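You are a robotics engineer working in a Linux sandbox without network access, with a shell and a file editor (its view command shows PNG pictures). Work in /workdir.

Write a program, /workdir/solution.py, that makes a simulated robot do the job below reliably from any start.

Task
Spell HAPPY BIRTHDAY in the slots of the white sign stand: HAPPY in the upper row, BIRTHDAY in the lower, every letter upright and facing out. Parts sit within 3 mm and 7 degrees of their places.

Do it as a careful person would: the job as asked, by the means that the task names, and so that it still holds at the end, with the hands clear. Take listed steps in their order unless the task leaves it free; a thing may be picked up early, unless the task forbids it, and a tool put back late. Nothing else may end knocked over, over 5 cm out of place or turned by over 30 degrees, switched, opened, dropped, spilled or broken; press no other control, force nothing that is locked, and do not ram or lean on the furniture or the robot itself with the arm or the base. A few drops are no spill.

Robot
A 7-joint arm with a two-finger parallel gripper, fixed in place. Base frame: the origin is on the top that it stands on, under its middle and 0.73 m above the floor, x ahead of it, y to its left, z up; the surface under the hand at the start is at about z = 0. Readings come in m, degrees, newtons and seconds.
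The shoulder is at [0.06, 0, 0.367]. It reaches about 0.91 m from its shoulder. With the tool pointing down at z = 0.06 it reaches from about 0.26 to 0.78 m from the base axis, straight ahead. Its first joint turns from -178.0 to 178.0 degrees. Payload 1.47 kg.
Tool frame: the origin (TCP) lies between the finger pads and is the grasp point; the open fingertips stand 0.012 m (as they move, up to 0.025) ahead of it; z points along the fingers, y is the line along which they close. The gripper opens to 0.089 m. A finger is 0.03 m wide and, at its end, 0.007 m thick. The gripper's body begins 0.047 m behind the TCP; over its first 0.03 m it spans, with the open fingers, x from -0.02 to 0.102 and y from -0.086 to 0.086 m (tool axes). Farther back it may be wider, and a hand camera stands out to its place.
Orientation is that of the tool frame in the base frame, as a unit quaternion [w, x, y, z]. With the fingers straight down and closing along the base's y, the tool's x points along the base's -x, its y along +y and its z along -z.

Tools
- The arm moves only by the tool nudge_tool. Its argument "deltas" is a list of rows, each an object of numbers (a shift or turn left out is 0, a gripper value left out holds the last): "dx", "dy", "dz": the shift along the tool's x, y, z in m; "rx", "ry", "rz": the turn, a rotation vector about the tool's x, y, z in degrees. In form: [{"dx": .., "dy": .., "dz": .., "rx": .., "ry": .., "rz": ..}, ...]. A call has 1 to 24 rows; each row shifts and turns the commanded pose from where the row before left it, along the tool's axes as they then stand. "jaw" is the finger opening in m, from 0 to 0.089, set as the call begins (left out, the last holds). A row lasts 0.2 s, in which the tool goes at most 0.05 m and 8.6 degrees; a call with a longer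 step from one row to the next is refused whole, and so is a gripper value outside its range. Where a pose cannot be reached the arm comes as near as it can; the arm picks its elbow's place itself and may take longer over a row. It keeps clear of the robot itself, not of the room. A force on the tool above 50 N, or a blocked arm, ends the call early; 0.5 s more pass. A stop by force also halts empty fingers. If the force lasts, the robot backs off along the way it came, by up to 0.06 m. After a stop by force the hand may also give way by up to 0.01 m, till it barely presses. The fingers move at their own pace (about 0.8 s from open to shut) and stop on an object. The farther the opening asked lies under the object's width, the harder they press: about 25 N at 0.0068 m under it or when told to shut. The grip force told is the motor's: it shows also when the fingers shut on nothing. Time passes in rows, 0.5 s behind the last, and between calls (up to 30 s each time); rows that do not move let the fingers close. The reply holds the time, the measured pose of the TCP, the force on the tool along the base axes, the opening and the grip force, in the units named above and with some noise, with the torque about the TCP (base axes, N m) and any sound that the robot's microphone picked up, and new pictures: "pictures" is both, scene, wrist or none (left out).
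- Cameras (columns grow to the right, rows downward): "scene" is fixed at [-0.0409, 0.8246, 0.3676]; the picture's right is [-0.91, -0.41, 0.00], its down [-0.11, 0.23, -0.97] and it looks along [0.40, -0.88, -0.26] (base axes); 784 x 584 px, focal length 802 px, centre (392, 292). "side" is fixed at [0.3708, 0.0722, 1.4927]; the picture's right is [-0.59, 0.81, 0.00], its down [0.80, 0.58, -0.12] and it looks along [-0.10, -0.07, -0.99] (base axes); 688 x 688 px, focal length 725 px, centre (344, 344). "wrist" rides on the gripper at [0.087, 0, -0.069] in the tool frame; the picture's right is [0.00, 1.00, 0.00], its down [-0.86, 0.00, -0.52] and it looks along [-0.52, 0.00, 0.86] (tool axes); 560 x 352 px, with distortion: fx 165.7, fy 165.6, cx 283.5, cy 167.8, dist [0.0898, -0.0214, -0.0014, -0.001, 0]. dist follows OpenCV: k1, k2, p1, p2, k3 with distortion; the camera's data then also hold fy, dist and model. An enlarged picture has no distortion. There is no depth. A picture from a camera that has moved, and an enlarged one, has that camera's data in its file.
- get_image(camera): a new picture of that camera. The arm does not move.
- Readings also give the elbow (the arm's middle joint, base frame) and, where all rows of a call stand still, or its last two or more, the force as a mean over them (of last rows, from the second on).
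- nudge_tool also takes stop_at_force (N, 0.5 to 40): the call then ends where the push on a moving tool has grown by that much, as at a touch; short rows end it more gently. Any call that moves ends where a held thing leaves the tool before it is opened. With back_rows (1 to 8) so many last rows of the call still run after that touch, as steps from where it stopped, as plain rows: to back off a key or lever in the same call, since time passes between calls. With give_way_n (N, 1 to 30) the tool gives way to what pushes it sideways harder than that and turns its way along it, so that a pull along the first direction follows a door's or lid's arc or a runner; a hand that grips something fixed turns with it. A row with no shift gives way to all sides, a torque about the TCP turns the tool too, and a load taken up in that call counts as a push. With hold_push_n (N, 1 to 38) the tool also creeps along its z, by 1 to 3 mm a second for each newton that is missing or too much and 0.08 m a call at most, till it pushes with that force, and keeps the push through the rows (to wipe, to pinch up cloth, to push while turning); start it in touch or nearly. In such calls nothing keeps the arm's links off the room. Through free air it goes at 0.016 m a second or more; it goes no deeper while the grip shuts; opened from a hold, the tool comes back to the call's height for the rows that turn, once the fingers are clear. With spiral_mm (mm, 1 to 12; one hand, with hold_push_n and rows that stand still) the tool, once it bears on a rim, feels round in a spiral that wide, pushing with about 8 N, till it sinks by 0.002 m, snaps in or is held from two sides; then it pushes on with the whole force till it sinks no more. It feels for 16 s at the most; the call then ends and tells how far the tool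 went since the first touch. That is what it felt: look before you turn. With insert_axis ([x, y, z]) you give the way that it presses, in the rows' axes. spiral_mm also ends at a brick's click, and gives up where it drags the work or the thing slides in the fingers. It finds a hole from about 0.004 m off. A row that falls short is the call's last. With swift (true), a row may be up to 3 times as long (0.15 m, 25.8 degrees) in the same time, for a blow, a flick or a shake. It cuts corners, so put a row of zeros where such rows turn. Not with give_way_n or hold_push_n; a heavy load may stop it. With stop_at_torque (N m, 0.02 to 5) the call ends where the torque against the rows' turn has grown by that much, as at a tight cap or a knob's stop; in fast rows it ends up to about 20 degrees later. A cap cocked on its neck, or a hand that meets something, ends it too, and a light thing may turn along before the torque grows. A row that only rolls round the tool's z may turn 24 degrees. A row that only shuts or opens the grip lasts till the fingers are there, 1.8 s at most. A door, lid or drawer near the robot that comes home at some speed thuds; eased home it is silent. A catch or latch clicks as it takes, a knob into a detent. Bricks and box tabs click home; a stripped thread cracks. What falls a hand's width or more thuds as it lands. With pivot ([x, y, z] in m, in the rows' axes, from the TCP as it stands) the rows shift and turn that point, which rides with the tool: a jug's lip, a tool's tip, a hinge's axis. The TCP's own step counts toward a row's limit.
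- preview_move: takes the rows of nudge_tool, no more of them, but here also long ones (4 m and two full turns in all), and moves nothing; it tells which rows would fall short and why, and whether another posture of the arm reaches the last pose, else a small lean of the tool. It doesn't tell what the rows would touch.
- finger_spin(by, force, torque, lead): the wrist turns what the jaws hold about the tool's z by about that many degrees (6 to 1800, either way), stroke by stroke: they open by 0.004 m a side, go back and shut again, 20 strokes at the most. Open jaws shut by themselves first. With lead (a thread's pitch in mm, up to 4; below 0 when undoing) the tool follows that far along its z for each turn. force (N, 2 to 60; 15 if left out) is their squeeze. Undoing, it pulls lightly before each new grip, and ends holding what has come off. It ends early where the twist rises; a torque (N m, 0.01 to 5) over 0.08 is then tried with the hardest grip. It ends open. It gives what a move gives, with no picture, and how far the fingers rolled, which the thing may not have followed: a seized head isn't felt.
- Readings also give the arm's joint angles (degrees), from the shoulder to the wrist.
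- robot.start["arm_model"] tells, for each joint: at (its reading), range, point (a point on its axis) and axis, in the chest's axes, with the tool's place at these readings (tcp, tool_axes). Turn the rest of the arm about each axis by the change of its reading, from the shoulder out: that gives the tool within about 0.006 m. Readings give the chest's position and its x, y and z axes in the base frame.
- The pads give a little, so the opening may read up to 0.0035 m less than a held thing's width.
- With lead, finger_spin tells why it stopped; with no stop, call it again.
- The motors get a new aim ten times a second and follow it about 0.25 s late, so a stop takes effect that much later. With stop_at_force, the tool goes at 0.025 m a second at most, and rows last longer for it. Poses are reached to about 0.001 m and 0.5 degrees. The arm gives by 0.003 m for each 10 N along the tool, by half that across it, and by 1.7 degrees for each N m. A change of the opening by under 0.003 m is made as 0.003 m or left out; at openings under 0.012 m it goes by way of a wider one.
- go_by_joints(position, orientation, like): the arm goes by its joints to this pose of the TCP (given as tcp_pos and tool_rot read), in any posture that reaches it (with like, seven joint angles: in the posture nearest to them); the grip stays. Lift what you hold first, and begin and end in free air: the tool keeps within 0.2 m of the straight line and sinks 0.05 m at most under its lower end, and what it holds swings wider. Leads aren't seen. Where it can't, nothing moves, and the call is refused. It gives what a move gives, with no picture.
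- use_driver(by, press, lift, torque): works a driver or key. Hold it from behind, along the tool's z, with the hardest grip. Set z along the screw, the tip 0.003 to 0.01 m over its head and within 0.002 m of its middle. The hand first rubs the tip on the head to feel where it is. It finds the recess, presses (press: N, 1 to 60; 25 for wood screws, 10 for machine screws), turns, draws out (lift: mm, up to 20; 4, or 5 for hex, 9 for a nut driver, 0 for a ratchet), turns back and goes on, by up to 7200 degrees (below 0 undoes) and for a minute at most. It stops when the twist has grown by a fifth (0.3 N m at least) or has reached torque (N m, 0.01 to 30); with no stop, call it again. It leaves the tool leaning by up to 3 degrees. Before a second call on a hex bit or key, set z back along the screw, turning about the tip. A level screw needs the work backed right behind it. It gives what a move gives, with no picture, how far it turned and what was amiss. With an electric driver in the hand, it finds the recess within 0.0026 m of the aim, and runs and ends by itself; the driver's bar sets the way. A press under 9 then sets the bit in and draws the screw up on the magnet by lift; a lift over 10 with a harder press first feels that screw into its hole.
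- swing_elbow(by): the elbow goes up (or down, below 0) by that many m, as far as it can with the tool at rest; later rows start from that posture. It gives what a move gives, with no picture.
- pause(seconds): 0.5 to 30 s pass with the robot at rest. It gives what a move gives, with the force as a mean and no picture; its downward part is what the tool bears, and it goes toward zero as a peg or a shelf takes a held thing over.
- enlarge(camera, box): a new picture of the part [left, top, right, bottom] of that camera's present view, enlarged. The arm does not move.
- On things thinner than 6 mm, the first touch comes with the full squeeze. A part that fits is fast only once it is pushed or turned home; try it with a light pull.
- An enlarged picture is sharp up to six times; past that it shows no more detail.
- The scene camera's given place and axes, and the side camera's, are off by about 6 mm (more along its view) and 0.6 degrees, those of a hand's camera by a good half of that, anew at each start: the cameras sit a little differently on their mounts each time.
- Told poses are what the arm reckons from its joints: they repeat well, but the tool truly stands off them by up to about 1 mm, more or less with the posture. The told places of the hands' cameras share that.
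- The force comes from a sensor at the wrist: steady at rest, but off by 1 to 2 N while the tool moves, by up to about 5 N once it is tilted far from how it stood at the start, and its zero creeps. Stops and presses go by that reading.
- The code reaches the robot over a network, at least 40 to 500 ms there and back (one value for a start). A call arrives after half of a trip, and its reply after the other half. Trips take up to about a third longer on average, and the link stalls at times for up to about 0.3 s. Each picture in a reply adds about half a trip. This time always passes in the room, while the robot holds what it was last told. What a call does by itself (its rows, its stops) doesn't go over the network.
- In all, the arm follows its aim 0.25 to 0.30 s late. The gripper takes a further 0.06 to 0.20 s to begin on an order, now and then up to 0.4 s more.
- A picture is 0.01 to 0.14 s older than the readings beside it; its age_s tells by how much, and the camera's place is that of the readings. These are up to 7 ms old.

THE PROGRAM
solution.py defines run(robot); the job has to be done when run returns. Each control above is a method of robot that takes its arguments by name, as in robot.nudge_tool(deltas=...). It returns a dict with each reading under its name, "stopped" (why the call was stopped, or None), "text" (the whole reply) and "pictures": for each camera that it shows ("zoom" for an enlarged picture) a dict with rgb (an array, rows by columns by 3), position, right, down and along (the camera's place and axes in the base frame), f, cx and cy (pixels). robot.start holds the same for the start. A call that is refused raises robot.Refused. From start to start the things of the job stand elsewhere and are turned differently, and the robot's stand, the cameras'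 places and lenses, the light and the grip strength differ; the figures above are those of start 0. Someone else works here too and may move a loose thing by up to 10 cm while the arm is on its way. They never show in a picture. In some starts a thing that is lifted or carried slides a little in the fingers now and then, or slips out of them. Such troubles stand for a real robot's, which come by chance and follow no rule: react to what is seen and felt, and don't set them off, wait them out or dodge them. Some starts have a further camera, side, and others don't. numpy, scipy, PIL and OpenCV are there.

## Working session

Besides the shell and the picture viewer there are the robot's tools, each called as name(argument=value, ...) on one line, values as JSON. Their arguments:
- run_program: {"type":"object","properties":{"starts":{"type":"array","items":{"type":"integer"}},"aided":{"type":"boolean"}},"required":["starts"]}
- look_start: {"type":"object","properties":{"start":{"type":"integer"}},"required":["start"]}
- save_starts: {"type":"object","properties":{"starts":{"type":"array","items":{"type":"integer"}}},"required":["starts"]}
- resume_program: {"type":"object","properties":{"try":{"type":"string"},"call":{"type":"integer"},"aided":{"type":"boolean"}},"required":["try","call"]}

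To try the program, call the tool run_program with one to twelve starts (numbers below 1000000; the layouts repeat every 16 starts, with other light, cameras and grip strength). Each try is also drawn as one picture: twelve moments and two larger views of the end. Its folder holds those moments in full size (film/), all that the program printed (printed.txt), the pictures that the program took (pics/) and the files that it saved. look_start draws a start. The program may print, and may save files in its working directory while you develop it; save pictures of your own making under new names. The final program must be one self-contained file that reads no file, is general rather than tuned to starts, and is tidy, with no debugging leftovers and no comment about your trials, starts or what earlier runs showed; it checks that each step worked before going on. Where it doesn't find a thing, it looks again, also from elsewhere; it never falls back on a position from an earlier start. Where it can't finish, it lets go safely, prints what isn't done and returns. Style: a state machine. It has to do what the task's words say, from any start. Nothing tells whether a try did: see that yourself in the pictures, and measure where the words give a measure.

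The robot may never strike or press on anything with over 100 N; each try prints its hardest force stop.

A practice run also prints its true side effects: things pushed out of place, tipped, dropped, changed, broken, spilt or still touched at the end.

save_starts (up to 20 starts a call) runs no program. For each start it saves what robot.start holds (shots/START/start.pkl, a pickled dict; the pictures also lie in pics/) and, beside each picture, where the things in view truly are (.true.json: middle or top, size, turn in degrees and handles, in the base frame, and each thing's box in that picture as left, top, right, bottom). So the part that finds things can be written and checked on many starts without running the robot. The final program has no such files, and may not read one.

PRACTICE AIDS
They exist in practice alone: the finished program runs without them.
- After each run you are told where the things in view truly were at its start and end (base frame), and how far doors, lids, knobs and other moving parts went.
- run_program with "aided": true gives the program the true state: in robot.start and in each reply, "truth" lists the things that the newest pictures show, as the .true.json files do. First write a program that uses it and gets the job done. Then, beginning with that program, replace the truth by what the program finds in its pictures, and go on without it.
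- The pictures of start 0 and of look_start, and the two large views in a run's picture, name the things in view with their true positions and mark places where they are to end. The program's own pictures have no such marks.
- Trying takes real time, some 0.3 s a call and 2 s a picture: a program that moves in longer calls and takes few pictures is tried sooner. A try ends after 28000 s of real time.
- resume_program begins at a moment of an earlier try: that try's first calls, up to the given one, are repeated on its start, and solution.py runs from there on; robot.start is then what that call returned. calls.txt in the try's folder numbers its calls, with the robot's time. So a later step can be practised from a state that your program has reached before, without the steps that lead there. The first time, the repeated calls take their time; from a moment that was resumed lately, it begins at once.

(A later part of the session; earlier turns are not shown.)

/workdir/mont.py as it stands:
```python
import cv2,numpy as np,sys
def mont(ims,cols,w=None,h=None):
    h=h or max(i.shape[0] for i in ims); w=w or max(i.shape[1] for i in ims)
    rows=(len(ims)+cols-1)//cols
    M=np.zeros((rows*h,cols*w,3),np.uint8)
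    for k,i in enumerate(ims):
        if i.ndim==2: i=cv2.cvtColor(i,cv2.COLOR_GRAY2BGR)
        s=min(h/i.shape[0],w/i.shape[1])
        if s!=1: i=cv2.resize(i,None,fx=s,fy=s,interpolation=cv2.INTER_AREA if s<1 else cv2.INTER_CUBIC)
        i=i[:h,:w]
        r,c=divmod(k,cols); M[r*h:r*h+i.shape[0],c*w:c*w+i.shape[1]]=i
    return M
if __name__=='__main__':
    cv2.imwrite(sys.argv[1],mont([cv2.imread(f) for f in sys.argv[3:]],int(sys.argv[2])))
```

```bash
cd /workdir && cat src/f_plan.py; cat dev/log.py dev/drops2.py
```

```text
# ---------------------------------------------------------------- where to put the hand

# The camera, its strut, the box on the back of the gripper and the flange.
HAND_BOXES = [(shift(0.085, 0, -0.07), np.array([0.02, 0.018, 0.023])),
              (shift(0.055, 0, -0.11), np.array([0.02, 0.01, 0.025])),
              (shift(-0.045, 0, -0.11), np.array([0.01, 0.02, 0.02])),
              (shift(z=-0.21), np.array([0.04, 0.04, 0.056]))]
PICK_JAW, JAW_PLAY = 0.034, 0.01
PICK_RISE, PLACE_RISE = 0.051, 0.072
CLUTTER_TOP = 0.125
MAX_TILT = 62
# Places on a board's mat, and the ways in which a tile may stand or lie there.
SPOTS = [shift(x, y, 0.009) for y in (-0.122, 0) for x in (0, -0.07, 0.07)]
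STANDING = [turn(z=yaw) @ shift(z=TILE[2]) for yaw in range(0, 360, 30)]
LYING = [turn(z=yaw) @ shift(z=half) @ turn(x=90) @ turn(z=roll + flip)
         for yaw in (90, 270) for roll, half in ((0, TILE[1]), (90, TILE[0])) for flip in (0, 180)]
LYING_DRAWBACK = 400
# Ways in which the closing fingers may turn a tile that they cannot take squarely, the mildest first.
SKEWS = [[np.eye(4)], [turn(z=20), turn(z=-20)],
         [turn(z=40), turn(z=-40), turn(x=20), turn(x=-20), turn(y=20), turn(y=-20)]]
# How to take a tile: the tool's pose, the tile's pose once it is gripped, the opening, and the step up to the hover.
Take = collections.namedtuple("Take", "tool gripped jaw rise")


@functools.cache
def hand_points(jaw):
    """Points all over the hand, in the tool frame."""
    return np.concatenate([apply(frame, np.r_[face_points(half, max(0.007, half.min() / 3))[0], corners(half)])
                           for frame, half in [*gripper_boxes(jaw), *HAND_BOXES]])


def clearance(points, boxes):
    """How far the points keep from the table and the boxes, up to 0.02; below 0 where one lies inside."""
    low, high = points.min(0) - 0.02, points.max(0) + 0.02
    least = min(points[:, 2].min(), 0.02)
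    for frame, half in boxes:
        reach = np.abs(frame[:3, :3]) @ half
        if (frame[:3, 3] + reach > low).all() and (frame[:3, 3] - reach < high).all():
            least = min(least, (np.abs((points - frame[:3, 3]) @ frame[:3, :3]) - half).max(1).min())
    return least


def tightness(gap):
    """The drawback of passing things at this distance."""
    return np.inf if gap < 0.002 else 15000 * max(0.0055 - gap, 0)


def vantages(target, azimuth, distance, height, tilts=(0,), swings=(0, 25, -25)):
    """Paths of one pose each, from which the camera looks at a place from the given side."""
    camera = target @ turn(z=azimuth) @ shift(distance)
    return [[camera @ turn(z=swing) @ shift(-0.087, 0, height) @ DOWN @ turn(y=-tilt)]
            for tilt in tilts for swing in swings]


def approaches(tool, rise):
    """Paths (entry, hover, tool) from the travelling height to a pose. `rise` leads from that pose to the hover."""
    hover = shift(*rise) @ tool
    outward = unit(hover[:2, 3] - SHOULDER[:2])
    return [[shift(*outward * offset) @ at_height(hover, max(TRAVEL_Z, hover[2, 3])), hover, tool]
            for offset in (0, -0.04, 0.06, -0.08, -0.14)]


def least_cost(paths):
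    best = np.inf
    for path in paths:
        best = min(best, path_cost(path))
        if best < 40:
            break
    return best


def top_grips(tilt, side):
    """Tool poses in a tile's frame that take it by its faces from above, each with its drawback."""
    return [(3 * abs(tilt) + 5000 * abs(aside) + 6000 * higher,
             shift(aside, 0, 0.014 + higher) @ turn(z=side) @ DOWN @ turn(y=tilt) @ shift(z=-0.01))
            for aside in (0, 0.004, -0.004) for higher in (0, 0.007, 0.013)]


def width_in(grip):
    """How wide a tile is between the fingers."""
    return 2 * TILE[np.argmax(np.abs(grip[:3, 1]))]


def pad_contact(grip):
    """The points of a finger's pad, 4 square millimetres each, that touch the tile."""
    pad = np.mgrid[-14:15:2, :1, -29:0:2].reshape(3, -1).T / 1000 + [0, 0, tip_reach(width_in(grip))]
    points = apply(grip, pad)
    return points[(np.abs(points) < TILE).all(1)]


def opening_for(tool, frame):
    """The opening with which the fingers at a pose pass a tile."""
    points = apply(inv(tool) @ frame, face_points(TILE, 0.004)[0])
    between = points[(np.abs(points[:, 0]) < 0.019) & (points[:, 2] < TIP_SHUT + 0.003), 1]
    return min(round(2 * np.abs(between).max(initial=0) + JAW_PLAY, 3), JAW_MAX)


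class Planner:
    """Finds grips and resting places among the boxes and the clutter, shunning tool poses that have failed."""

    def __init__(self, boxes, clutter, boards, failed):
        self.boxes, self.clutter, self.boards, self.failed = boxes, clutter, boards, failed
        self.sequels = {}

    def gap(self, tool, jaw):
        return clearance(apply(tool, hand_points(jaw)), self.boxes)

    def risk(self, tool):
        """The drawback of having the hand where unknown things may stand, or where it has failed before."""
        points = apply(tool, hand_points(PICK_JAW))
        crowding = lookup(self.clutter, cells(points[points[:, 2] < CLUTTER_TOP]) + 0.5).sum()
        return 0.5 * crowding + 150 * sum(near(tool, other, 0.01, 5) for other in self.failed)

    def direct_take(self, start, end):
        """The best way to take an upright tile so that it can go straight to its end pose, or None."""
        best, lowest = None, 900
        for tilt, side in itertools.product((0, 8, -8, 16, -16, 24, -24, 32, -32), (0, 180)):
            if 3 * abs(tilt) + 30 > lowest:
                break
            cost, grip = min(((drawback + tightness(min(self.gap(start @ grip, PICK_JAW),
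                                                        self.gap(end @ grip, 2 * TILE[1]))), grip)
                              for drawback, grip in top_grips(tilt, side)), key=first)
            for frame, rise in ((start, PICK_RISE), (end, PLACE_RISE)):
                if cost < lowest:
                    cost += min(self.risk(frame @ grip), 300) + least_cost(approaches(frame @ grip, frame[:3, 2] * rise))
            if cost < lowest:
                best, lowest = Take(start @ grip, start, PICK_JAW, start[:3, 2] * PICK_RISE), cost
        return best

    def way_up(self, tool, jaw, gripped):
        """A step by which the hand and the tile can leave a pose: straight up, else back along the fingers."""
        points = np.r_[apply(tool, hand_points(jaw)), bounds([(gripped, TILE)], -0.004)]
        for rise in (np.array([0, 0, PICK_RISE]), -tool[:3, 2] * PLACE_RISE):
            if all(clearance(points + rise * share, self.boxes) > 0.001 for share in (0.3, 0.6, 1)):
                return rise
        return None

    def free_takes(self, frame, skew, to_stand):
        """The firm grips for which a tile in this pose leaves room: (drawback, Take)."""
        gripped = shift(*frame[:3, 3]) @ skew @ shift(*-frame[:3, 3]) @ frame
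        for across, side, tilt, aside in itertools.product((np.eye(4), turn(z=90), turn(x=90)), (0, 180),
                                                           range(0, 360, 15), (0, 0.008, -0.008, 0.016, -0.016)):
            aim = across @ turn(z=side) @ DOWN @ turn(y=tilt) @ shift(aside)
            if lean(gripped @ aim @ DOWN) > MAX_TILT or to_stand and lean(aim @ DOWN) > MAX_TILT:
                continue
            for depth in np.arange(0.008, -0.025, -0.0015):
                grip = aim @ shift(z=depth - tip_reach(width_in(aim)))
                tool, contact = gripped @ grip, pad_contact(grip)
                if len(contact) < 14:
                    break
                jaw = opening_for(tool, frame)
                if self.gap(tool, width_in(aim)) > 0.0015 and self.gap(tool, jaw) > 0.0015:
                    rise = self.way_up(tool, jaw, gripped)
                    if rise is not None:
                        drawback = 2500 / len(contact) + 4000 * np.linalg.norm(contact.mean(0))
                        yield drawback + self.risk(tool), Take(tool, gripped, jaw, rise)
                        break

    def best_rest(self, grip, limit=1500, to_stand=False):
        """Where best to put down a tile that is held by this grip: (cost, the tile's pose or None)."""
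        options, hand = [], hand_points(width_in(grip) + JAW_PLAY)
        for board, spot, rest in itertools.product(self.boards, SPOTS, STANDING if to_stand else STANDING + LYING):
            frame = board @ spot @ rest
            tool = frame @ grip
            if lean(tool @ DOWN) < MAX_TILT:
                gap = clearance(np.r_[apply(tool, hand), bounds([(frame, TILE)], 0.002)] + [0, 0, 0.008], self.boxes)
                stretch = 300 * abs(np.linalg.norm(frame[:2, 3] - SHOULDER[:2]) - 0.45)
                options.append((stretch + self.risk(tool) + tightness(gap - 0.002), frame))
        best = None
        for cost, frame in sorted(options, key=lambda option: option[0] + LYING_DRAWBACK * (lean(option[1]) > 45))[:40]:
            lies = lean(frame) > 45
            if cost + LYING_DRAWBACK * lies + 40 < limit:
                cost += least_cost(approaches(frame @ grip, [0, 0, PICK_RISE])[:1])
                if lies and cost + LYING_DRAWBACK < limit:
                    cost += self.sequel(frame)
                elif lies:
                    continue
                if cost < limit:
                    limit, best = cost, frame
        return limit, best

    def sequel(self, frame):
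        """The cost of standing up a tile that has been laid down in this pose."""
        if frame.tobytes() not in self.sequels:
            cost, take = self.righting_take(frame, to_stand=True)
            self.sequels[frame.tobytes()] = np.inf if take is None else max(cost + 100, LYING_DRAWBACK)
        return self.sequels[frame.tobytes()]

    def righting_take(self, frame, to_stand=False):
        """The best way to take a tile so as to stand it up in the open, now or with the next grip: (cost, Take)."""
        best, lowest = None, 700 if to_stand else 1800
        for skews in SKEWS[:1] if to_stand else SKEWS:
            options, tried = [], set()
            for cost, take in (option for skew in skews for option in self.free_takes(frame, skew, to_stand)):
                grip = inv(take.gripped) @ take.tool
                options.append((cost + LYING_DRAWBACK * (lean(grip @ DOWN) > MAX_TILT), cost, take, grip))
            for hope, cost, take, grip in sorted(options, key=first):
                kind = tuple(take.tool[:3, :3].round(2).flat)
                if hope + 100 < lowest and kind not in tried:
                    tried.add(kind)
                    cost += least_cost(approaches(take.tool, take.rise))
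                    rest_cost, rest = self.best_rest(grip, lowest - cost, to_stand)
                    if rest is not None:
                        best, lowest = take, cost + rest_cost
            if best is not None:
                break
        return lowest, best


# ================= DEV
import pickle,builtins,time,traceback,sys
np.set_printoptions(suppress=True,precision=2,linewidth=200)
_f=open('log.txt','w');LOG=[];G={'state':'','truth':[],'n':0}
def say(*a,show=False):
    builtins.print(*a,file=_f,flush=True)
    if show: builtins.print(*a)
def tp(t): return pose(t['centre'],[0,0,t['yaw']])
def err(A,B):
    E=inv(A)@B;return np.r_[E[:3,3]*1000,rotation_of(E)].round(1)
class Spy:
    def __init__(s,robot): s.r=robot;s.start=robot.start;s.Refused=robot.Refused
    def __getattr__(s,name):
        def call(**k):
            G['n']+=1;r=getattr(s.r,name)(**k)
            if name=='enlarge':
                G['truth']=r.get('truth',[]);a=G['job'].arm;p=dict(r['pictures']['zoom']);p['rgb']=cv2.imencode('.jpg',p['rgb'],[cv2.IMWRITE_JPEG_QUALITY,97,cv2.IMWRITE_JPEG_SAMPLING_FACTOR,0x111111])[1];j=G['job']
                LOG.append(dict(tag=G['state'],n=G['n'],pic=p,truth=G['truth'],tool=a.tool,mount=a.mount,jaw=a.jaw,stand=j.stand,boards=list(j.boards),hold=j.hold,place=j.tile and j.tile.place,tiles=[dict(frame=t.frame if t.located else None,last=t.frame,palette=[t.colour],place=t.place,seated=t.seated) for t in j.tiles]))
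            else:
                G['reply']=r
                if r.get('stopped') or k.get('stop_at_force',9)<=4: say('   ',G['n'],name,r.get('stopped'),r['tcp_pos'],'F',r['ft_force'],'T',r['torque'],r['grip_width'])
            return r
        return call
_fit=fit
def fit(views,model,frame,spread,*a,**k):
    out=_fit(views,model,frame,spread,*a,**k);F=out[0];name='sign' if isinstance(model,StandModel) else 'letter';T=[t for t in G['truth'] if name in t['name'] and 'board' not in t['name']];e=''
    if T:
        t=min(T,key=lambda t:np.linalg.norm(t['centre'][:2]-F[:2,3]));P=tp(t)
        if name=='sign': P[2,3]=0
        if abs(heading(inv(P)@F))>90: P=P@turn(z=180)
        e=(err(P,F),t['tilt']) if t['tilt']<8 else (((F[:3,3]-P[:3,3])*1000).round(1),'lean %.0f/%d'%(lean(F),t['tilt']))
    say('    fit',len(LOG)-1,name,len(views),'sup %.2f'%out[1],'moved',err(frame,F),'vs truth',*e);return out
def _wrap(name):
    old=getattr(Job,name)
    def new(s):
        G['state']=name;t=s.tile;say(G['n'],'t',G.get('reply',{}).get('time_s'),name.upper(),t and t.place,s.arm.joints.round())
        try: return old(s)
        except Exception as e:
            say('  !!',G['n'],name,t and t.place,type(e).__name__,e,s.arm.tool[:3,3],show=True);raise
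    setattr(Job,name,new)
for _s in State:
    if _s.name!='DONE': _wrap(_s.name.lower())
def run(robot):
    G['job']=job=Job(Spy(robot))
    try: job.run()
    except Exception: traceback.print_exc(file=sys.stdout)
    finally:
        pickle.dump(LOG,open('log.pkl','wb'));say('end',G['n'],G['reply']['time_s'],sum(t.seated for t in job.tiles),[t.setbacks for t in job.tiles if t.setbacks],show=True)

_carry0=Job.carry;DROPPED=set();dice=None
def _carry(s):
    global dice,PLAN
    arm=s.arm;tile=s.tile
    if dice is None: dice=np.random.default_rng(int(abs(s.stand[1,3])*1e4));PLAN=set(dice.choice(13,4,replace=False))
    if tile.place not in PLAN or tile.place in DROPPED: return _carry0(s)
    DROPPED.add(tile.place);seat=s.seat(tile);a=arm.tool[:3,3];G['state']='dropping'
    for _ in range(20):
        u=dice.uniform(0,1);P=shift(*((seat[:2,3]-a[:2])*u+dice.normal(0,.01,2)))@arm.tool
        if arm.visit([[P@turn(z=d)] for d in dice.permutation([0,30,-30,60,-60])]): break
    v=dice.normal(0,.03,2);arm.shut_to=None;arm.line(shift(*v)@arm.aim@turn(*dice.normal(0,4,3)),step=.012,jaw=.02)
    say(G['n'],'TEST DROP',tile.place,arm.tool[:3,3]);raise Dropped('test')
Job.carry=_carry
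```

```bash
cd /workdir && cat src/g_job.py
```

```text
# ---------------------------------------------------------------- the job

OVERVIEW = [shift(SHOULDER[0]) @ turn(z=azimuth) @ shift(radius, 0, height) @ DOWN @ turn(y=21)
            for radius, height, azimuths in ((0.39, 0.385, (-60, -20, 20, 60)), (0.44, 0.3, (72, 36, 0, -36, -72)))
            for azimuth in azimuths]
# Where to aim, from the middle of a slot, in one go after the other.
NUDGES = np.array([(0, 0), (0.8, 0), (-0.8, 0), (0, 1), (0, -1), (0, 0), (1.5, 0), (-1.5, 0), (0.8, 1.2), (-0.8, -1.2),
                   (0.8, -1.2), (-0.8, 1.2), (2.2, 0), (-2.2, 0), (0, 2), (0, -2)]) / 1000
# How far a tile may be from where it is thought to be: shifts and turns, to be tried one after the other.
MEASURED = [[0.0005, 0.0005, 0.0005, 1, 1, 1]]
GUESSED = [[0.002, 0.002, 0.002, 4, 4, 4]]
STANDS_ABOUT = [[0.003, 0.003, 0.0005, 0.7, 0.7, 2], [0.007, 0.007, 0.001, 2, 2, 5]]
IN_SLOT = [[0.0007, 0.0007, 0.002, 3, 2, 1.5], [0.001, 0.001, 0.006, 5, 4, 2]]
MAX_SURVEYS, MAX_SETBACKS, MAX_INSPECTIONS, MAX_STEPS = 4, 9, 4, 400


class State(enum.Enum):
    """Each state is handled by the method of Job that bears its name."""

    SURVEY = enum.auto()
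    TAKE_STOCK = enum.auto()
    CHOOSE = enum.auto()
    PICK = enum.auto()
    CARRY = enum.auto()
    INSERT = enum.auto()
    CHECK = enum.auto()
    BACK_OFF = enum.auto()
    PUT_DOWN = enum.auto()
    SEARCH = enum.auto()
    EXAMINE = enum.auto()
    INSPECT = enum.auto()
    FINISH = enum.auto()
    DONE = enum.auto()


class Tile:
    """What is known of a tile. Unless it is located, its frame only tells where it was last."""

    def __init__(self, frame, palette, reading):
        self.frame, self.reading = frame, reading
        self.colour = max(palette, key=lambda colour: akin(np.array(palette), colour).sum())
        self.place = None
        self.located, self.seated = True, False
        self.setbacks, self.put_downs, self.tried = 0, 0, []

    @property
    def letter(self):
        return SLOTS[self.place][0]

    def lose(self, near_to):
        self.frame, self.located, self.seated = near_to, False, False


class Job:
    def __init__(self, robot):
        self.arm = Arm(robot)
        self.stand, self.boards, self.tiles = None, [], []
        self.overview, self.clutter = [], None
        self.tile, self.hold, self.spots = None, None, []
        self.rounds = collections.Counter()

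    def run(self):
        state = State.SURVEY
        while state is not State.DONE:
            self.rounds[state] += 1
            if sum(self.rounds.values()) > MAX_STEPS:
                state = State.FINISH
            try:
                state = getattr(self, state.name.lower())()
            except (Setback, self.arm.robot.Refused) as setback:
                print(f"{state.name}: {setback}")
                if isinstance(setback, Dropped):
                    self.tile.lose(self.arm.tool @ self.hold)
                state = State.DONE if state is State.FINISH else State.BACK_OFF

    # ------------------------------------------------------------ what is known

    def things(self, but=None):
        """Boxes that fill all known things."""
        return [*ROBOT_BOXES, *self.furnishings(but)]

    def furnishings(self, but=None):
        return [*placed(self.stand, STAND_BOXES), *(box for board in self.boards for box in placed(board, BOARD_BOXES)),
                *((tile.frame, TILE) for tile in self.tiles if tile.located and tile is not but)]

    def seat(self, tile):
        return self.stand @ SEATS[tile.place]

    def stand_model(self):
        return StandModel([SEATS[tile.place] for tile in self.tiles if tile.seated])

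    def planner(self):
        return Planner(self.things(self.tile), self.clutter, self.boards, self.tile.tried)

    def move_stand(self, frame):
        self.stand = pose((*frame[:2, 3], 0), (0, 0, heading(frame)))
        for tile in self.tiles:
            if tile.seated:
                tile.frame = self.seat(tile)

    def refit(self, views, tile, frame, spreads):
        """Fit a tile near a pose: its frame there, and the share of its edges that the views bear out."""
        boxes = grown(self.things(tile), 0.0003)
        model = BlockModel([tile.colour, *palette_at(views, frame, boxes)[:3]])
        best, most = frame, 0.0
        for spread in spreads:
            found, support, _ = fit(views, model, frame, spread, boxes)
            if support > most + 0.04:
                best, most = found, support
            if most > 0.85:
                break
        return best, most

    def recognise(self, views, tile, frame, turns):
        """The pose that its letter gives the tile, or None if what the views show at this pose is another thing."""
        boxes = grown(self.things(tile), 0.0003)
        reading = read_tile(views, frame, boxes, turns)
        score, frame = reading[tile.letter]
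        reads = score > max(-0.15, max(other for other, _ in reading.values()) - 0.1)
        return frame if reads and any(akin(colour, tile.colour) > 0.3
                                      for colour in palette_at(views, frame, boxes)) else None

    # ------------------------------------------------------------ looking

    def look_over(self, tools):
        return [self.arm.look() for tool in tools if self.arm.visit([[tool]], like=np.zeros(7))]

    def look_around(self, middle, azimuths, distance, height, points):
        """Enlarged views of the points from several sides of a place on the table."""
        return [self.arm.look(points) for azimuth in azimuths
                if self.arm.visit([*vantages(middle, azimuth, distance, height, (8,), (0, 30, -30)),
                                   *vantages(middle, azimuth, 0.06, height)])]

    def look_at_stand(self, frame):
        boxes = [*STAND_BOXES, *((SEATS[tile.place], TILE) for tile in self.tiles if tile.seated)]
        return self.look_around(frame, (0, 90, 180, 270), 0.15, 0.21, bounds(placed(frame, boxes), 0.01))

    def find_stand(self, views):
        """Look at the likely places from four sides. The first success also tells how the camera sits."""
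        mount_spread = [0.002, 0.002, 0.003, 0.4, 0.4, 0.4] if self.stand is None else [0] * 6
        for score, frame in stand_candidates(views):
            close = self.look_at_stand(frame) if score > 0.2 else []
            if len(close) >= 2:
                frame, support, change = fit(close, self.stand_model(), frame, [0.005, 0.005, 0, 0, 0, 2],
                                             mount_spread=mount_spread)
                if support > 0.55:
                    self.arm.mount = self.arm.mount @ change
                    for view in views:
                        view.mount = self.arm.mount
                    self.move_stand(frame)
                    return True
        return False

    def read_board(self, board, slant):
        """Look at a board from both sides; keep it and its tiles if it holds any."""
        views = [self.arm.look(bounds([(board @ rack @ shift(z=0.02), half + 0.004 + [0, 0, 0.022])], 0.005))
                 for azimuth in (slant - 90, slant + 90)
                 if self.arm.visit(vantages(board, azimuth, 0.17, 0.2, (15, 0), (0, 25, -25, 70, -70)))
                 for rack, half in RACKS]
        found = {}
        for spread in (0.006, 0.003):
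            for i, pocket in enumerate(POCKETS):
                boxes = placed(board, RACKS + [(other, TILE + spread / 2) for other in POCKETS if other is not pocket])
                palette = palette_at(views, board @ pocket, boxes)[:3]
                if palette and i not in found:
                    frame, support, _ = fit(views, BlockModel(palette), board @ pocket,
                                            [spread, spread, 0.002, 1.5, 1.5, 3], boxes)
                    reading = read_tile(views, frame, boxes, SYMMETRIES[:2])
                    if support > 0.5 and max(score for score, _ in reading.values()) > 0.1:
                        found[i] = Tile(frame, palette_at(views, frame, boxes)[:3] or palette, reading)
            if len(found) < 3:
                return
            board = overlay(np.array([POCKETS[i][:3, 3] for i in found]),
                            np.array([tile.frame[:3, 3] for tile in found.values()]))
        self.boards.append(board)
        self.tiles += found.values()

    def assign(self):
        """Give each place the tile that reads most like its letter; tell whether all places have one."""
        if not self.tiles:
            return False
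        scores = np.array([[tile.reading[letter][0] - max(score for score, _ in tile.reading.values())
                            for tile in self.tiles] for letter, _ in SLOTS])
        for place, i in zip(*linear_sum_assignment(-np.maximum(scores, -0.05))):
            if scores[place, i] > -0.03:
                self.tiles[i].place, self.tiles[i].frame = place, self.tiles[i].reading[SLOTS[place][0]][1]
        return sum(tile.place is not None for tile in self.tiles) == len(SLOTS)

    def follow_boards(self, views):
        """Where a board has been moved, take note of its new place and that of the tiles on it."""
        found = [at_height(frame @ turn(z=flip), board[2, 3]) for score, frame in board_candidates(views)
                 for board in self.boards[:1] for flip in (0, 180) if score > 0.2]
        for i, board in enumerate(self.boards):
            now = next((frame for frame in found if near(frame, board, 0.15, 60)), board)
            if not near(now, board, 0.012, 5):
                self.boards[i] = now
                for tile in self.tiles:
                    if any(near(tile.frame, board @ pocket, 0.012, 181) for pocket in POCKETS):
                        tile.frame = now @ inv(board) @ tile.frame

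    def look_again(self):
        """Take the overview anew and see whether the stand, the boards or other things have been moved."""
        views = self.look_over([view.tool for view in self.overview])
        if views:
            self.find_stand(views)
            self.follow_boards(views)
            self.clutter = clutter_map(views, self.things())
        return views

    def measure_hold(self):
        """See how the tile sits in the fingers, between whose faces it may have slid and turned."""
        arm, across = self.arm, np.abs(self.hold[1, :3]) > 0.7
        spreads = [[*np.where(across, 0.0007, slide), *np.where(across, twist, 0.5)]
                   for slide, twist in ((0.001, 1.5), (0.004, 4), (0.008, 15))]
        held = arm.tool @ self.hold
        held, support = self.refit([arm.look(bounds([(held, TILE)], 0.012))], self.tile, held, spreads)
        if support > 0.45:
            self.hold = inv(arm.tool) @ held
        return support > 0.45

    def sight_slot(self):
        """The frame of the held tile's slot as it is seen from here, or None."""
        slot = SLOTS[self.tile.place][1]
        view = self.arm.look(bounds([(self.stand @ slot, np.array([0.06, 0.05, 0]))]))
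        for off, twist in ((0.0015, 0.4), (0.008, 3)):
            stand, support, _ = fit([view], self.stand_model(), self.stand, [off, off, 0.001, 0.15, 0.15, twist],
                                    [(self.arm.tool @ self.hold, TILE + 0.001)])
            if support > 0.6:
                self.move_stand(stand)
                return stand @ slot
        return None

    def sits_well(self, views, tile):
        frame, support = self.refit(views, tile, tile.frame, IN_SLOT)
        return support > 0.45 and near(frame, tile.frame, 0.0028, 5.5)

    # ------------------------------------------------------------ the states

    def survey(self):
        """Look over the table, each time from other places, and find the stand."""
        if self.rounds[State.SURVEY] > MAX_SURVEYS:
            return State.FINISH
        aside = turn(z=(0, 12, -12)[(self.rounds[State.SURVEY] - 1) % 3])
        self.overview = self.look_over([aside @ tool for tool in OVERVIEW])
        return State.TAKE_STOCK if self.overview and self.find_stand(self.overview) else State.SURVEY

    def take_stock(self):
        """Find the boards and read their tiles."""
        self.boards, self.tiles = [], []
        for score, board in board_candidates(self.overview):
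            if len(self.boards) < 2 and score > 0.2:
                self.read_board(board, slant=(0, 20, -20)[(self.rounds[State.TAKE_STOCK] - 1) % 3])
        self.clutter = clutter_map(self.overview, self.things())
        return State.CHOOSE if self.assign() or self.rounds[State.SURVEY] == MAX_SURVEYS else State.SURVEY

    def choose(self):
        """Fill the lower row before the upper one would be in the hand's way; within a row, put off what is hard."""
        waiting = [tile for tile in self.tiles
                   if tile.place is not None and not tile.seated and tile.setbacks < MAX_SETBACKS]
        if not waiting:
            return State.INSPECT
        self.tile = min(waiting, key=lambda tile: (SEATS[tile.place][2, 3], tile.setbacks // 4, tile.place))
        if self.tile.located:
            return State.PICK
        self.spots = [self.tile.frame]
        return State.SEARCH if self.tile.frame[2, 3] > 0.11 else State.EXAMINE

    def pick(self):
        """Take the tile: so that it can go into its slot, or else so that it can be stood up."""
        arm, tile, planner = self.arm, self.tile, self.planner()
        direct = planner.direct_take(tile.frame, self.seat(tile)) if lean(tile.frame) < 30 else None
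        take = direct or planner.righting_take(tile.frame)[1]
        if take is None:
            tile.setbacks += 3
            raise Setback(f"there is no room to grip the {tile.letter}")
        tile.tried.append(take.tool)
        arm.approach(take.tool, take.rise, jaw=take.jaw)
        views = [arm.look(bounds([(tile.frame, TILE)], 0.025))]
        frame, support = self.refit(views, tile, tile.frame, STANDS_ABOUT if direct else MEASURED)
        if support < 0.45 or self.recognise(views, tile, frame, SYMMETRIES[:1]) is None:
            tile.setbacks += 1
            tile.lose(tile.frame)
            arm.withdraw()
            return State.SEARCH
        tool = frame @ inv(tile.frame) @ take.tool
        self.hold = inv(take.tool) @ take.gripped
        tile.lose(frame)
        arm.descend(tool, take.rise)
        if not arm.grab(width_in(inv(self.hold))):
            arm.open(take.jaw)
            raise Setback(f"the {tile.letter} was not gripped")
        if not arm.withdraw():
            raise Setback(f"the {tile.letter} was not lifted")
        if not direct:
            return State.PUT_DOWN
        return State.CARRY

    def carry(self):
        seat = self.seat(self.tile)
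        self.arm.approach(seat @ inv(self.hold), seat[:3, 2] * PLACE_RISE)
        return State.INSERT

    def insert(self):
        """Lower the tile gently into its slot; where it meets the rim, lift it, look and aim a little to the side."""
        arm, tile = self.arm, self.tile
        for nudge in NUDGES:
            if not self.measure_hold():
                raise Setback(f"the {tile.letter} has slid out of true in the fingers")
            slot = self.sight_slot()
            if slot is None:
                arm.withdraw()
                believed = self.stand
                self.look_again()
                if near(believed, self.stand, 0.005, 2):
                    raise Setback("the slot is not seen")
                return State.CARRY
            if self.planner().gap(self.seat(tile) @ inv(self.hold), 2 * TILE[1]) < 0.0005:
                raise Setback(f"the {tile.letter} has slid too far in the fingers")
            hover, above, entered, home = (slot @ shift(*nudge, TILE[2] - depth) @ inv(self.hold)
                                           for depth in (SLOT_DEPTH - PLACE_RISE, -0.003, 0.005, SLOT_DEPTH - 0.0005))
            arm.way_out[0] = hover
            if arm.line(hover, above, step=0.012, stop_at_force=5):
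                arm.line(entered, step=0.001, stop_at_force=3)
                if not arm.stopped:
                    arm.line(home, step=0.0015, stop_at_force=4)
            depth = -apply(inv(slot) @ arm.tool @ self.hold, [0, 0, -TILE[2]])[2]
            if depth > (0.0065 if arm.stopped else 0.003):
                arm.open(2 * TILE[1] + JAW_PLAY)
                tile.frame, tile.located, tile.seated = self.seat(tile), True, True
                arm.line(hover, step=0.015)
                return State.CHECK
            arm.line(hover, step=0.015)
        raise Setback(f"the {tile.letter} does not go into its slot")

    def check(self):
        tile = self.tile
        views = [self.arm.look(bounds([(tile.frame, TILE)], 0.025))]
        self.arm.withdraw()
        if not self.sits_well(views, tile):
            tile.setbacks += 1
            tile.lose(tile.frame)
        return State.CHOOSE

    def back_off(self):
        """After a setback: get the hand clear, and get rid of a held tile so that it can be taken anew."""
        arm, tile = self.arm, self.tile
        if tile is None:
            return State.SURVEY
        tile.setbacks += 1
        if arm.holding and tile.setbacks > MAX_SETBACKS:
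            tile.lose(arm.let_go() @ self.hold)
        arm.withdraw()
        return State.PUT_DOWN if arm.holding else State.CHOOSE

    def put_down(self):
        """Put the held tile on a free part of a mat, upright if the grip allows it."""
        arm, tile = self.arm, self.tile
        self.measure_hold()
        _, rest = self.planner().best_rest(inv(self.hold))
        if rest is None:
            raise Setback(f"there is no place to put the {tile.letter} down")
        tile.tried.append(rest @ inv(self.hold))
        arm.approach(rest @ inv(self.hold), [0, 0, PICK_RISE])
        self.measure_hold()
        tool = rest @ inv(self.hold)
        arm.way_out[0] = shift(z=PICK_RISE) @ tool
        if arm.line(arm.way_out[0], shift(z=0.007) @ tool, step=0.01, stop_at_force=4):
            arm.line(shift(z=-0.006) @ tool, step=0.0007, stop_at_force=2.5)
        arm.open(width_in(inv(self.hold)) + JAW_PLAY)
        tile.lose(rest)
        arm.withdraw()
        tile.put_downs += 1
        tile.setbacks += tile.put_downs > 3
        return State.CHOOSE

    def search(self):
        """List the places at which the overview shows something new in the lost tile's colour."""
        tile = self.tile
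        self.arm.open(JAW_MAX)
        views = self.look_again()
        known = [(other.frame, TILE + 0.003) for other in self.tiles if other.located]
        pockets = [(board @ pocket, TILE + 0.003) for board in self.boards for pocket in POCKETS]
        signs = [akin(view.image, tile.colour) * (1 - cover(view, known)) * (1 - 0.75 * cover(view, pockets))
                 * novelty(view, min(self.overview, key=lambda before: apart(before.tool, view.tool)))
                 for view in views]
        found = tile_candidates(views, signs, relief(self.furnishings()), tile.frame, 4) if views else []
        self.spots = [spot for score, spot in sorted([*found, (0.12, tile.frame)], key=first)[::-1] if score > 0.02]
        return State.EXAMINE

    def examine(self):
        """Look at the next likely spot from all sides, and if the tile is there find out how it lies."""
        tile = self.tile
        if not self.spots:
            tile.setbacks += 1
            return State.SEARCH if tile.setbacks < MAX_SETBACKS else State.CHOOSE
        spot, heights = shift(*self.spots.pop(0)[:2, 3]), relief(self.furnishings())
        top = lookup(heights, cells(bounds([(spot, TILE)], 0.015))).max() + 2 * TILE[2]
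        outward = np.degrees(np.arctan2(*(spot[:2, 3] - SHOULDER[:2])[::-1]))
        views = self.look_around(spot, outward + np.arange(45, 360, 90), 0.13, 0.17,
                                 bounds([(spot @ shift(z=top / 2), np.array([0.055, 0.055, top / 2]))]))
        poses = [frame for frame in likely_poses(views, spot, tile.colour, heights)
                 if not any(other.located and near(other.frame, frame, 0.011, 181) for other in self.tiles)]
        frame, support = self.refit(views, tile, poses[0], GUESSED) if poses else (None, 0)
        if support < 0.45:
            return State.EXAMINE
        telling = frame[:2, 2 if 45 < lean(frame) < 135 else 1]
        views += self.look_around(shift(*frame[:2, 3]), np.degrees(np.arctan2(*telling[::-1])) + np.array([0, 180]),
                                  0.16, 0.16, bounds([(frame, TILE)], 0.015))
        frame, support = self.refit(views, tile, frame, GUESSED)
        frame = self.recognise(views, tile, frame, SYMMETRIES)
        if support < 0.45 or frame is None:
            return State.EXAMINE
        tile.located, tile.seated = True, near(frame, self.seat(tile), 0.003, 6)
        tile.frame = self.seat(tile) if tile.seated else frame
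        return State.CHOOSE

    def inspect(self):
        """See that every letter still sits in its slot."""
        seated = [tile for tile in self.tiles if tile.seated]
        if not seated or self.rounds[State.INSPECT] > MAX_INSPECTIONS:
            return State.FINISH
        views = self.look_at_stand(self.stand)
        stand, support, _ = fit(views, self.stand_model(), self.stand, [0.002, 0.002, 0, 0, 0, 0.7])
        if support < 0.5:
            self.look_again()
            return State.INSPECT
        self.move_stand(stand)
        doubtful = [tile for tile in seated if not self.sits_well(views, tile)]
        for tile in doubtful:
            tile.lose(tile.frame)
        return State.CHOOSE if doubtful else State.FINISH

    def finish(self):
        """Tell what is not done, and leave the hand empty and clear."""
        filled = {tile.place for tile in self.tiles if tile.seated}
        for place, (letter, _) in enumerate(SLOTS):
            if place not in filled:
                word, index = ("BIRTHDAY", place) if place < 8 else ("HAPPY", place - 8)
                print(f"Not done: the {letter}, letter {index + 1} of {word}, is not known to be in its slot.")
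        if self.arm.holding:
            self.arm.let_go()
        self.arm.withdraw()
        return State.DONE


def run(robot):
    Job(robot).run()
```

```bash
cd /workdir && ls runs/021_start3 && head -c 9000 runs/021_start3/log.txt; cat dat.py
```

```text
calls.txt
film
film.png
log.pkl
log.txt
pics
printed.txt
solution.py
0 t None SURVEY None [-50.   6.  20. 119.  -2.  55. 152.]
    fit 12 sign 4 sup 0.99 moved [ 0.6 -3.6  0.   0.   0.   1.2] vs truth [0.1 0.4 0.  0.  0.  0.2] 0
27 t 45.5 TAKE_STOCK None [-35. -19.   2. 158.   1.  42. 146.]
    fit 16 letter 4 sup 0.77 moved [ 3.5  0.8 -0.9 -2.2  0.8 -0.4] vs truth [ 1.  -1.7 -0.9 -2.2  0.8 -0.4] 0
    fit 16 letter 4 sup 0.72 moved [ 2.9 -0.3  0.3 -5.1 -0.8 -0.1] vs truth [ 0.4 -2.8  0.3 -5.1 -0.8 -0.1] 0
    fit 16 letter 4 sup 0.61 moved [ 3.6  2.6 -0.1  2.9 -2.7 -0.9] vs truth [ 1.1  0.1 -0.1  2.9 -2.7 -0.9] 0
    fit 16 letter 4 sup 0.65 moved [ 3.6  3.   0.   4.4 -2.4 -0.9] vs truth [ 1.1  0.5  0.   4.4 -2.4 -0.9] 0
    fit 16 letter 4 sup 0.81 moved [ 3.   1.1 -0.5 -2.4 -0.2  0.5] vs truth [ 0.5 -1.4 -0.5 -2.4 -0.2  0.5] 0
    fit 16 letter 4 sup 0.73 moved [ 2.8  2.2 -0.6  0.2 -0.3 -0.4] vs truth [ 0.3 -0.3 -0.6  0.2 -0.3 -0.4] 0
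    fit 16 letter 4 sup 0.69 moved [ 4.1  3.  -0.5  2.9  0.9 -0.1] vs truth [ 1.6  0.5 -0.5  2.9  0.9 -0.1] 0
    fit 16 letter 4 sup 0.73 moved [ 3.2  3.1 -0.7  3.5 -1.  -1.1] vs truth [ 0.7  0.6 -0.7  3.5 -1.  -1.1] 0
    fit 16 letter 4 sup 0.73 moved [ 0.3  0.1 -0.4 -2.5 -0.4 -0.6] vs truth [ 0.6 -1.3 -0.7 -2.5 -0.4 -0.1] 0
    fit 20 letter 4 sup 0.89 moved [-3.9  0.2 -0.5  0.6  0.6 -0.6] vs truth [-1.4  0.2 -0.5  0.6  0.6 -0.6] 0
    fit 20 letter 4 sup 0.90 moved [-3.7  0.1 -0.6  0.6  0.2 -0.4] vs truth [-1.2  0.1 -0.6  0.6  0.2 -0.4] 0
    fit 20 letter 4 sup 0.91 moved [-3.5 -1.1 -0.5 -1.6  0.1 -0.5] vs truth [-1.  -1.1 -0.5 -1.6  0.1 -0.5] 0
    fit 20 letter 4 sup 0.62 moved [-3.3 -0.8 -0.6 -0.7  0.   1.6] vs truth [61.2 -0.8 -0.6 -0.7  0.   1.6] 0
    fit 20 letter 4 sup 0.80 moved [-3.7  0.6 -0.7  1.   0.2 -0. ] vs truth [-1.2  0.6 -0.7  1.   0.2 -0. ] 0
    fit 20 letter 4 sup 0.89 moved [-4.  -0.2 -0.8 -0.1  0.8  0.2] vs truth [-1.5 -0.2 -0.8 -0.1  0.8  0.2] 0
    fit 20 letter 4 sup 0.87 moved [-3.5 -0.  -0.8  0.5  0.  -0.5] vs truth [-1.  -0.  -0.8  0.5  0.  -0.5] 0
    fit 20 letter 4 sup 0.85 moved [-3.4 -0.1 -1.1  0.8 -0.2 -0.7] vs truth [-0.9 -0.1 -1.1  0.8 -0.2 -0.7] 0
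43 t 84.5 CHOOSE None [-74.  15.  -0. 122.  23.  41.  89.]
43 t 84.5 PICK 0 [-74.  15.  -0. 122.  23.  41.  89.]
    fit 21 letter 1 sup 0.96 moved [-0.7 -0.1  0.1  0.4 -0.8  0.3] vs truth [ 0.7 -0.3 -0.4 -0.1 -1.4 -0.3] 0
51 TEST DROP 0 [ 0.35 -0.19  0.19]
51 t 110.6 BACK_OFF 0 [   8.  -16.  -42.  156.  -28.   35. -159.]
51 t 110.6 CHOOSE 0 [   8.  -16.  -42.  156.  -28.   35. -159.]
51 t 110.6 SEARCH 0 [   8.  -16.  -42.  156.  -28.   35. -159.]
    fit 34 sign 4 sup 0.99 moved [0.5 1.3 0.  0.  0.  1.2] vs truth [0.  0.3 0.  0.  0.  0.2] 0
80 t 156.5 EXAMINE 0 [-36. -20.   2. 158.   1.  42. 145.]
    fit 38 letter 4 sup 0.84 moved [-0.3 -0.3  0.5 -0.7  1.4 -2.2] vs truth [ 1.2 -0.4 -0.8] lean 90/90
    fit 40 letter 6 sup 0.66 moved [ 0.2  0.1 -0.4 -0.2 -1.4 -0.2] vs truth [ 0.8 -0.3 -1.1] lean 89/90
109 t 218.6 CHOOSE 0 [-117.   -8.    7.  159. -162.  -29.  -97.]
109 t 218.6 PICK 0 [-117.   -8.    7.  159. -162.  -29.  -97.]
    fit 41 letter 1 sup 0.98 moved [ 0.8 -0.8 -0.9 -0.   2.   0.2] vs truth [-0.1 -1.2 -1.9] lean 91/90
117 t 246.3 PUT_DOWN 0 [ 28.   6. -57. 142. -17.  74. 159.]
    fit 42 letter 1 sup 1.00 moved [-1.9 -0.3  1.  -0.1 -0.5  0. ] vs truth [-0.5 -1.5  0.2] lean 88/88
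    fit 43 letter 1 sup 1.00 moved [ 0.1 -0.   0.  -0.1 -0.2  0. ] vs truth [ 0.1  0.2 -0.5 -0.2 -0.4  0.2] 1
    122 nudge_tool None [0.4506, 0.2253, 0.0474] F [0.7, 0.1, -0.7] T [-0.07, 0.11, -0.05] 0.012
    123 nudge_tool stopped in row 13: the force on the tool changed by as much as was asked; the commanded pose now lies on the row's line, as far along as the tool got [0.4502, 0.2249, 0.0399] F [0.4, 0.2, -0.3] T [-0.09, 0.1, -0.02] 0.012
125 t 264.2 CHOOSE 0 [ 39.  39.  -1.  87. -15.  95. -18.]
125 t 264.2 EXAMINE 0 [ 39.  39.  -1.  87. -15.  95. -18.]
    fit 47 letter 4 sup 0.83 moved [-0.2 -0.2 -0.2 -0.1  0.1  0. ] vs truth [ 0.2 -0.8 -0.2 -0.1 -0.1  1.9] 0
    fit 49 letter 6 sup 0.86 moved [ 0.2 -0.1 -0.2 -0.2 -0.1 -0.9] vs truth [ 0.5 -0.9 -0.4 -0.3 -0.2  1. ] 0
137 t 287.6 CHOOSE 0 [ 22.  20.  -3. 120.   9.  46.  41.]
137 t 287.6 PICK 0 [ 22.  20.  -3. 120.   9.  46.  41.]
    fit 50 letter 1 sup 1.00 moved [ 0.6  0.6  1.  -0.3  0.6 -0.9] vs truth [0.1 1.5 0.6 0.  0.8 0.1] 0
143 t 303.8 CARRY 0 [ 30.  10.   1. 128.  -6.  49. 154.]
147 t 314.2 INSERT 0 [  8.   2.  -6. 155. 161. -25. -72.]
    fit 51 letter 1 sup 1.00 moved [-0.4  0.3 -1.5  0.1 -1.3  0. ] vs truth [ 0.1  1.4 -1.4  0.1 -1.2 -0.1] 1
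    fit 52 sign 1 sup 1.00 moved [-0.   0.9 -0.7 -0.1 -0.  -0.1] vs truth [-0.   1.1 -0.7 -0.1 -0.   0. ] 0
    151 nudge_tool None [0.2583, -0.0503, 0.0701] F [-0.1, -0.2, -0.2] T [0.03, 0.0, 0.01] 0.012
    152 nudge_tool None [0.2588, -0.0503, 0.0625] F [-0.1, -0.3, -0.3] T [0.03, -0.01, 0.01] 0.012
154 t 325.6 CHECK 0 [  3.   2.  -3. 154. 164. -25. -76.]
    fit 53 letter 1 sup 0.91 moved [-0.3  0.3  0.   0.1  1.2  0.2] vs truth [0.7 1.2 0.  0.1 1.2 0.2] 0
156 t 327.3 CHOOSE 0 [  3.  -9.  -3. 153. 166. -37. -79.]
156 t 327.3 PICK 1 [  3.  -9.  -3. 153. 166. -37. -79.]
    fit 54 letter 1 sup 1.00 moved [ 0.4  1.1  1.1  2.7 -0.4 -0.8] vs truth [-1.2  0.7  0.6 -0.2 -1.3 -0.9] 0
164 t 348.4 CARRY 1 [ 37. -23.   2. 164.   3.  42. -53.]
166 t 352.5 INSERT 1 [ 26. -47. -70. 174. -66.  50. -72.]
    fit 55 letter 1 sup 1.00 moved [-0.2 -0.3 -1.2 -0.   0.9  0. ] vs truth [ 0.   0.3 -1.1 -0.1  0.7  0. ] 1
    fit 56 sign 1 sup 1.00 moved [ 0.5 -1.4 -0.5  0.1 -0.1  0.1] vs truth [ 0.5 -0.3 -0.5  0.1 -0.1  0.1] 0
    170 nudge_tool None [0.2587, -0.0866, 0.0687] F [-0.1, -0.2, -0.2] T [0.03, -0.02, 0.01] 0.012
    171 nudge_tool stopped in row 5: the force on the tool changed by as much as was asked; the commanded pose now lies on the row's line, as far along as the tool got [0.2583, -0.0862, 0.063] F [-0.1, 0.0, 0.3] T [0.0, -0.02, 0.01] 0.012
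173 t 364.2 CHECK 1 [ 23. -45. -67. 175. -64.  48. -73.]
    fit 57 letter 1 sup 1.00 moved [ 0.3 -0.7 -0.4 -1.7 -2.1  0.1] vs truth [ 0.9 -0.6 -0.4 -1.7 -2.1  0.2] 0
175 t 365.9 CHOOSE 1 [ 19. -60. -53. 173. -50.  64. -78.]
175 t 365.9 PICK 2 [ 19. -60. -53. 173. -50.  64. -78.]
    fit 58 letter 1 sup 0.87 moved [ 0.8 -0.7  0.1 -3.3  0.7 -1. ] vs truth [ 0.5  2.1  0.3  1.8  1.6 -1.1] 0
181 t 380.5 CARRY 2 [ 19. -16.   1. 160.  -1.  30. 111.]
183 t 384.6 INSERT 2 [-31. -21.  -0. 176.   0.  25.  58.]
    fit 59 letter 1 sup 1.00 moved [-0.8  0.3 -0.2 -0.2 -2.2  0.1] vs truth [ 0.5  1.6 -1.2 -0.3 -2.1  0. ] 1
    fit 60 sign 1 sup 1.00 moved [ 0.3  1.1 -0.1 -0.   0.  -0.1] vs truth [ 0.7  0.8 -0.1 -0.   0.   0. ] 0
    187 nudge_tool stopped in row 8: the force on the tool changed by as much as was asked; the commanded pose now lies on the row's line, as far along as the tool got [0.2597, -0.1232, 0.0718] F [-0.9, -0.2, -0.5] T [0.02, -0.04, 0.01] 0.012
    fit 61 letter 1 sup 1.00 moved [-0.2  0.  -0.2 -0.  -0.1  0. ] vs truth [ 0.6  0.5 -0.6 -0.1 -0.   0.1] 1
    fit 62 sign 1 sup 1.00 moved [-0.1 -0.3  0.3 -0.   0.   0.1] vs truth [ 0.6  0.5  0.3 -0.   0.   0.1] 0
    192 nudge_tool stopped in row 8: the force on the tool changed by as much as was asked; the commanded pose now lies on the row's line, as far along as the tool got [0.2599, -0.1238, 0.0717] F [-0.5, 0.0, 0.3] T [0.04, -0.04, 0.01] 0.012
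    fit 63 letter 1 sup 1.00 moved [-0.  0.  0.  0. -0.  0.] vs truth [ 0.7  1.1 -1.1 -0.1  0.4  0.1] 1
    fit 64 sign 1 sup 1.00 moved [ 0.4  0.1  0.1 -0.   0.  -0.1] vs truth [ 1.   0.6  0.1 -0.   0.   0.1] 0
    197 nudge_tool None [0.2592, -0.1233, 0.0699] F [-0.1, 0.0, 0.1] T [-0.02, 0.0, 0.0] 0.012
    198 nudge_tool None [0.2596, -0.1238, 0.0637] F [0.0, -0.2, 0.0] T [0.03, 0.0, 0.0] 0.012
200 t 411.9 CHECK 2 [-23. -21. -13. 175.  -5.  27.  58.]
    fit 65 letter 1 sup 1.00 moved [-0.4  0.1  0.5 -0.1  2.2 -0.1] vs truth [ 0.6  0.7  0.5 -0.1  2.2 -0. ] 0
202 t 414.0 CHOOSE 2 [-22. -21. -10. 162.  -6.  38.  61.]
202 t 414.0 PICK 3 [-22. -21. -10. 162.  -6.  38.  61.]
    fit 66 letter 1 sup 0.91 moved [ 0.  -1.9  0.3 -2.1 -0.1  1.6] vs truth [ 0.7 -1.3 -0.5  1.3 -1.1  0.5] 0
208 t 426.8 CARRY 3 [ 42. -15.   4. 158.   7.  39. 132.]
210 t 434.5 INSERT 3 [ -31.  -16.   -9.  172.   -6.   24. -125.]
    fit 67 letter 1 sup 1.00 moved [-1.5 -0.3  1.3 -0.   1.4  0.1] vs truth [-0.1  0.7  0.2 -0.   1.4  0. ] 1
    fit 68 sign 1 sup 1.00 moved [-0.9 -0.6 -0.4  0.  -0.1  0.2] vs truth [ 0.1  0.  -0.4  0.  -0.1  0.2] 0
    214 nudge_tool stopped in row 5: the force on the tool changed by as much as was asked; the commanded pose now lies on the row's line, as far along as the tool got [0.2602, -0.1574, 0.072] F [0.0, -0.2, -0.1] T [0.05, 0.01, 0.0] 0.012
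    fit 69 letter 1 sup 1.00 moved [ 1.3 -0.  -1.7  0.   1.1  0. ] vs truth [ 0.5  0.2 -1.1 -0.2  0.9  0.1] 1
    fit 70 sign 1 sup 1.00 moved [-0.2  0.3 -0.4  0.1 -0.1  0. ] vs truth [-0.   0.3 -0.4  0.1 -0.1  0.3] 0
    219 nudge_tool None [0.2603, -0.1558, 0.069] F [-0.1, -0.3, -0.2] T [0.03, -0.02, 0.01] 0.import pickle,glob,time,os,numpy as np,cv2
from mont import mont
for _f in sorted(glob.glob('src/[a-d]*.py')): exec(compile(open(_f).read(),_f,'exec'))
np.set_printoptions(suppress=True,precision=2,linewidth=200)
RUNS=['runs/012_start4']+sorted(glob.glob('runs/013_*'))
def L(run): return pickle.load(open(run+'/log.pkl','rb'))
def show(ims,name,cols=3,w=None,h=None): cv2.imwrite('v/'+name+'.png',mont([np.ascontiguousarray(np.clip(i[:,:,::-1] if i.ndim==3 else i,0,255).astype(np.uint8)) for i in ims],cols,w,h))
def told(log):
    m=inv(log[0]['tool'])@camera_pose(log[0]['pic']);return m
def V(r,mount): return View(r['pic'],r['tool'],mount,r['jaw'])
def tp(t): return pose(t['centre'],[0,0,t['yaw']])
def T0(run):
    import json
    return [t for f in glob.glob('shots/%d/pics/*.true.json'%(int(run.split('start')[1])%16)) for t in json.load(open(f))['things']]
def stand_truth(run):
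    S=tp([x for x in T0(run) if x['name']=='sign stand'][0]);S[2,3]=0;return S
def err(A,B):
    E=inv(A)@B;return np.r_[E[:3,3]*1000,rotation_of(E)]
def calib(log,run):
    m=told(log);S=stand_truth(run)@pose([0.003,-0.003,0],[0,0,1.5]);vs=[V(r,m) for r in log if r['tag']=='cal']
    S,sup,ch=fit(vs,StandModel(),S,[.005,.005,.0007,.1,.1,2],(),[.002,.002,.003,.4,.4,.4])
    return S,sup,m@ch,ch,len(vs)
def draw(view,model,frame,boxes=(),scale=1):
    im=cv2.resize(view.image,None,fx=scale,fy=scale,interpolation=cv2.INTER_CUBIC);s=model.edges(apply(inv(frame),view.eye));P=apply(frame,s[:,0]);ok=view.shows(P,[*placed(frame,model.boxes),*boxes])
    for u in view.project(P[ok])*scale-0.5: cv2.circle(im,(int(u[0]*16),int(u[1]*16)),16,(255,0,255),-1,cv2.LINE_8,4)
    return im
for _f in sorted(glob.glob('src/[e-z]*.py')): exec(compile(open(_f).read(),_f,'exec'))
def W(r,mount=None):
    p=dict(r['pic']);p['rgb']=cv2.imdecode(p['rgb'],1);return View(p,r['tool'],r['mount'] if mount is None else mount,r['jaw'])
def falls(runs=None):
    out=[]
    for run in runs or sorted(glob.glob('runs/020_*')):
        log=L(run);ref=log[:4];txt=[l for l in open(run+'/log.txt') if l.startswith('fell')]
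        for l in txt:
            import re
            place=int(l.split()[1]);c=np.array(eval(re.search(r'\[.*?\]',l)[0]));ov=[r for r in log if r['tag']=='overview' and r['place']==place];cl=[r for r in log if r['tag']=='close' and r['place']==place]
            t=min([t for r in cl+ov for t in r['truth'] if 'letter' in t['name']],key=lambda t:np.linalg.norm(t['centre']-c))
            out.append(dict(run=run,place=place,truth=t,over=ov,close=cl,ref=ref,first=log[:4],tile=[x for x in ov[0]['tiles'] if x['place']==place][0]));ref=ov
    return out
def things_of(r): return [*ROBOT_BOXES,*placed(r['stand'],STAND_BOXES),*(b for B in r['boards'] for b in placed(B,BOARD_BOXES)),*((t['frame'],TILE) for t in r['tiles'] if t['frame'] is not None and (t['place'] is not None or len(t['palette'])))]
```

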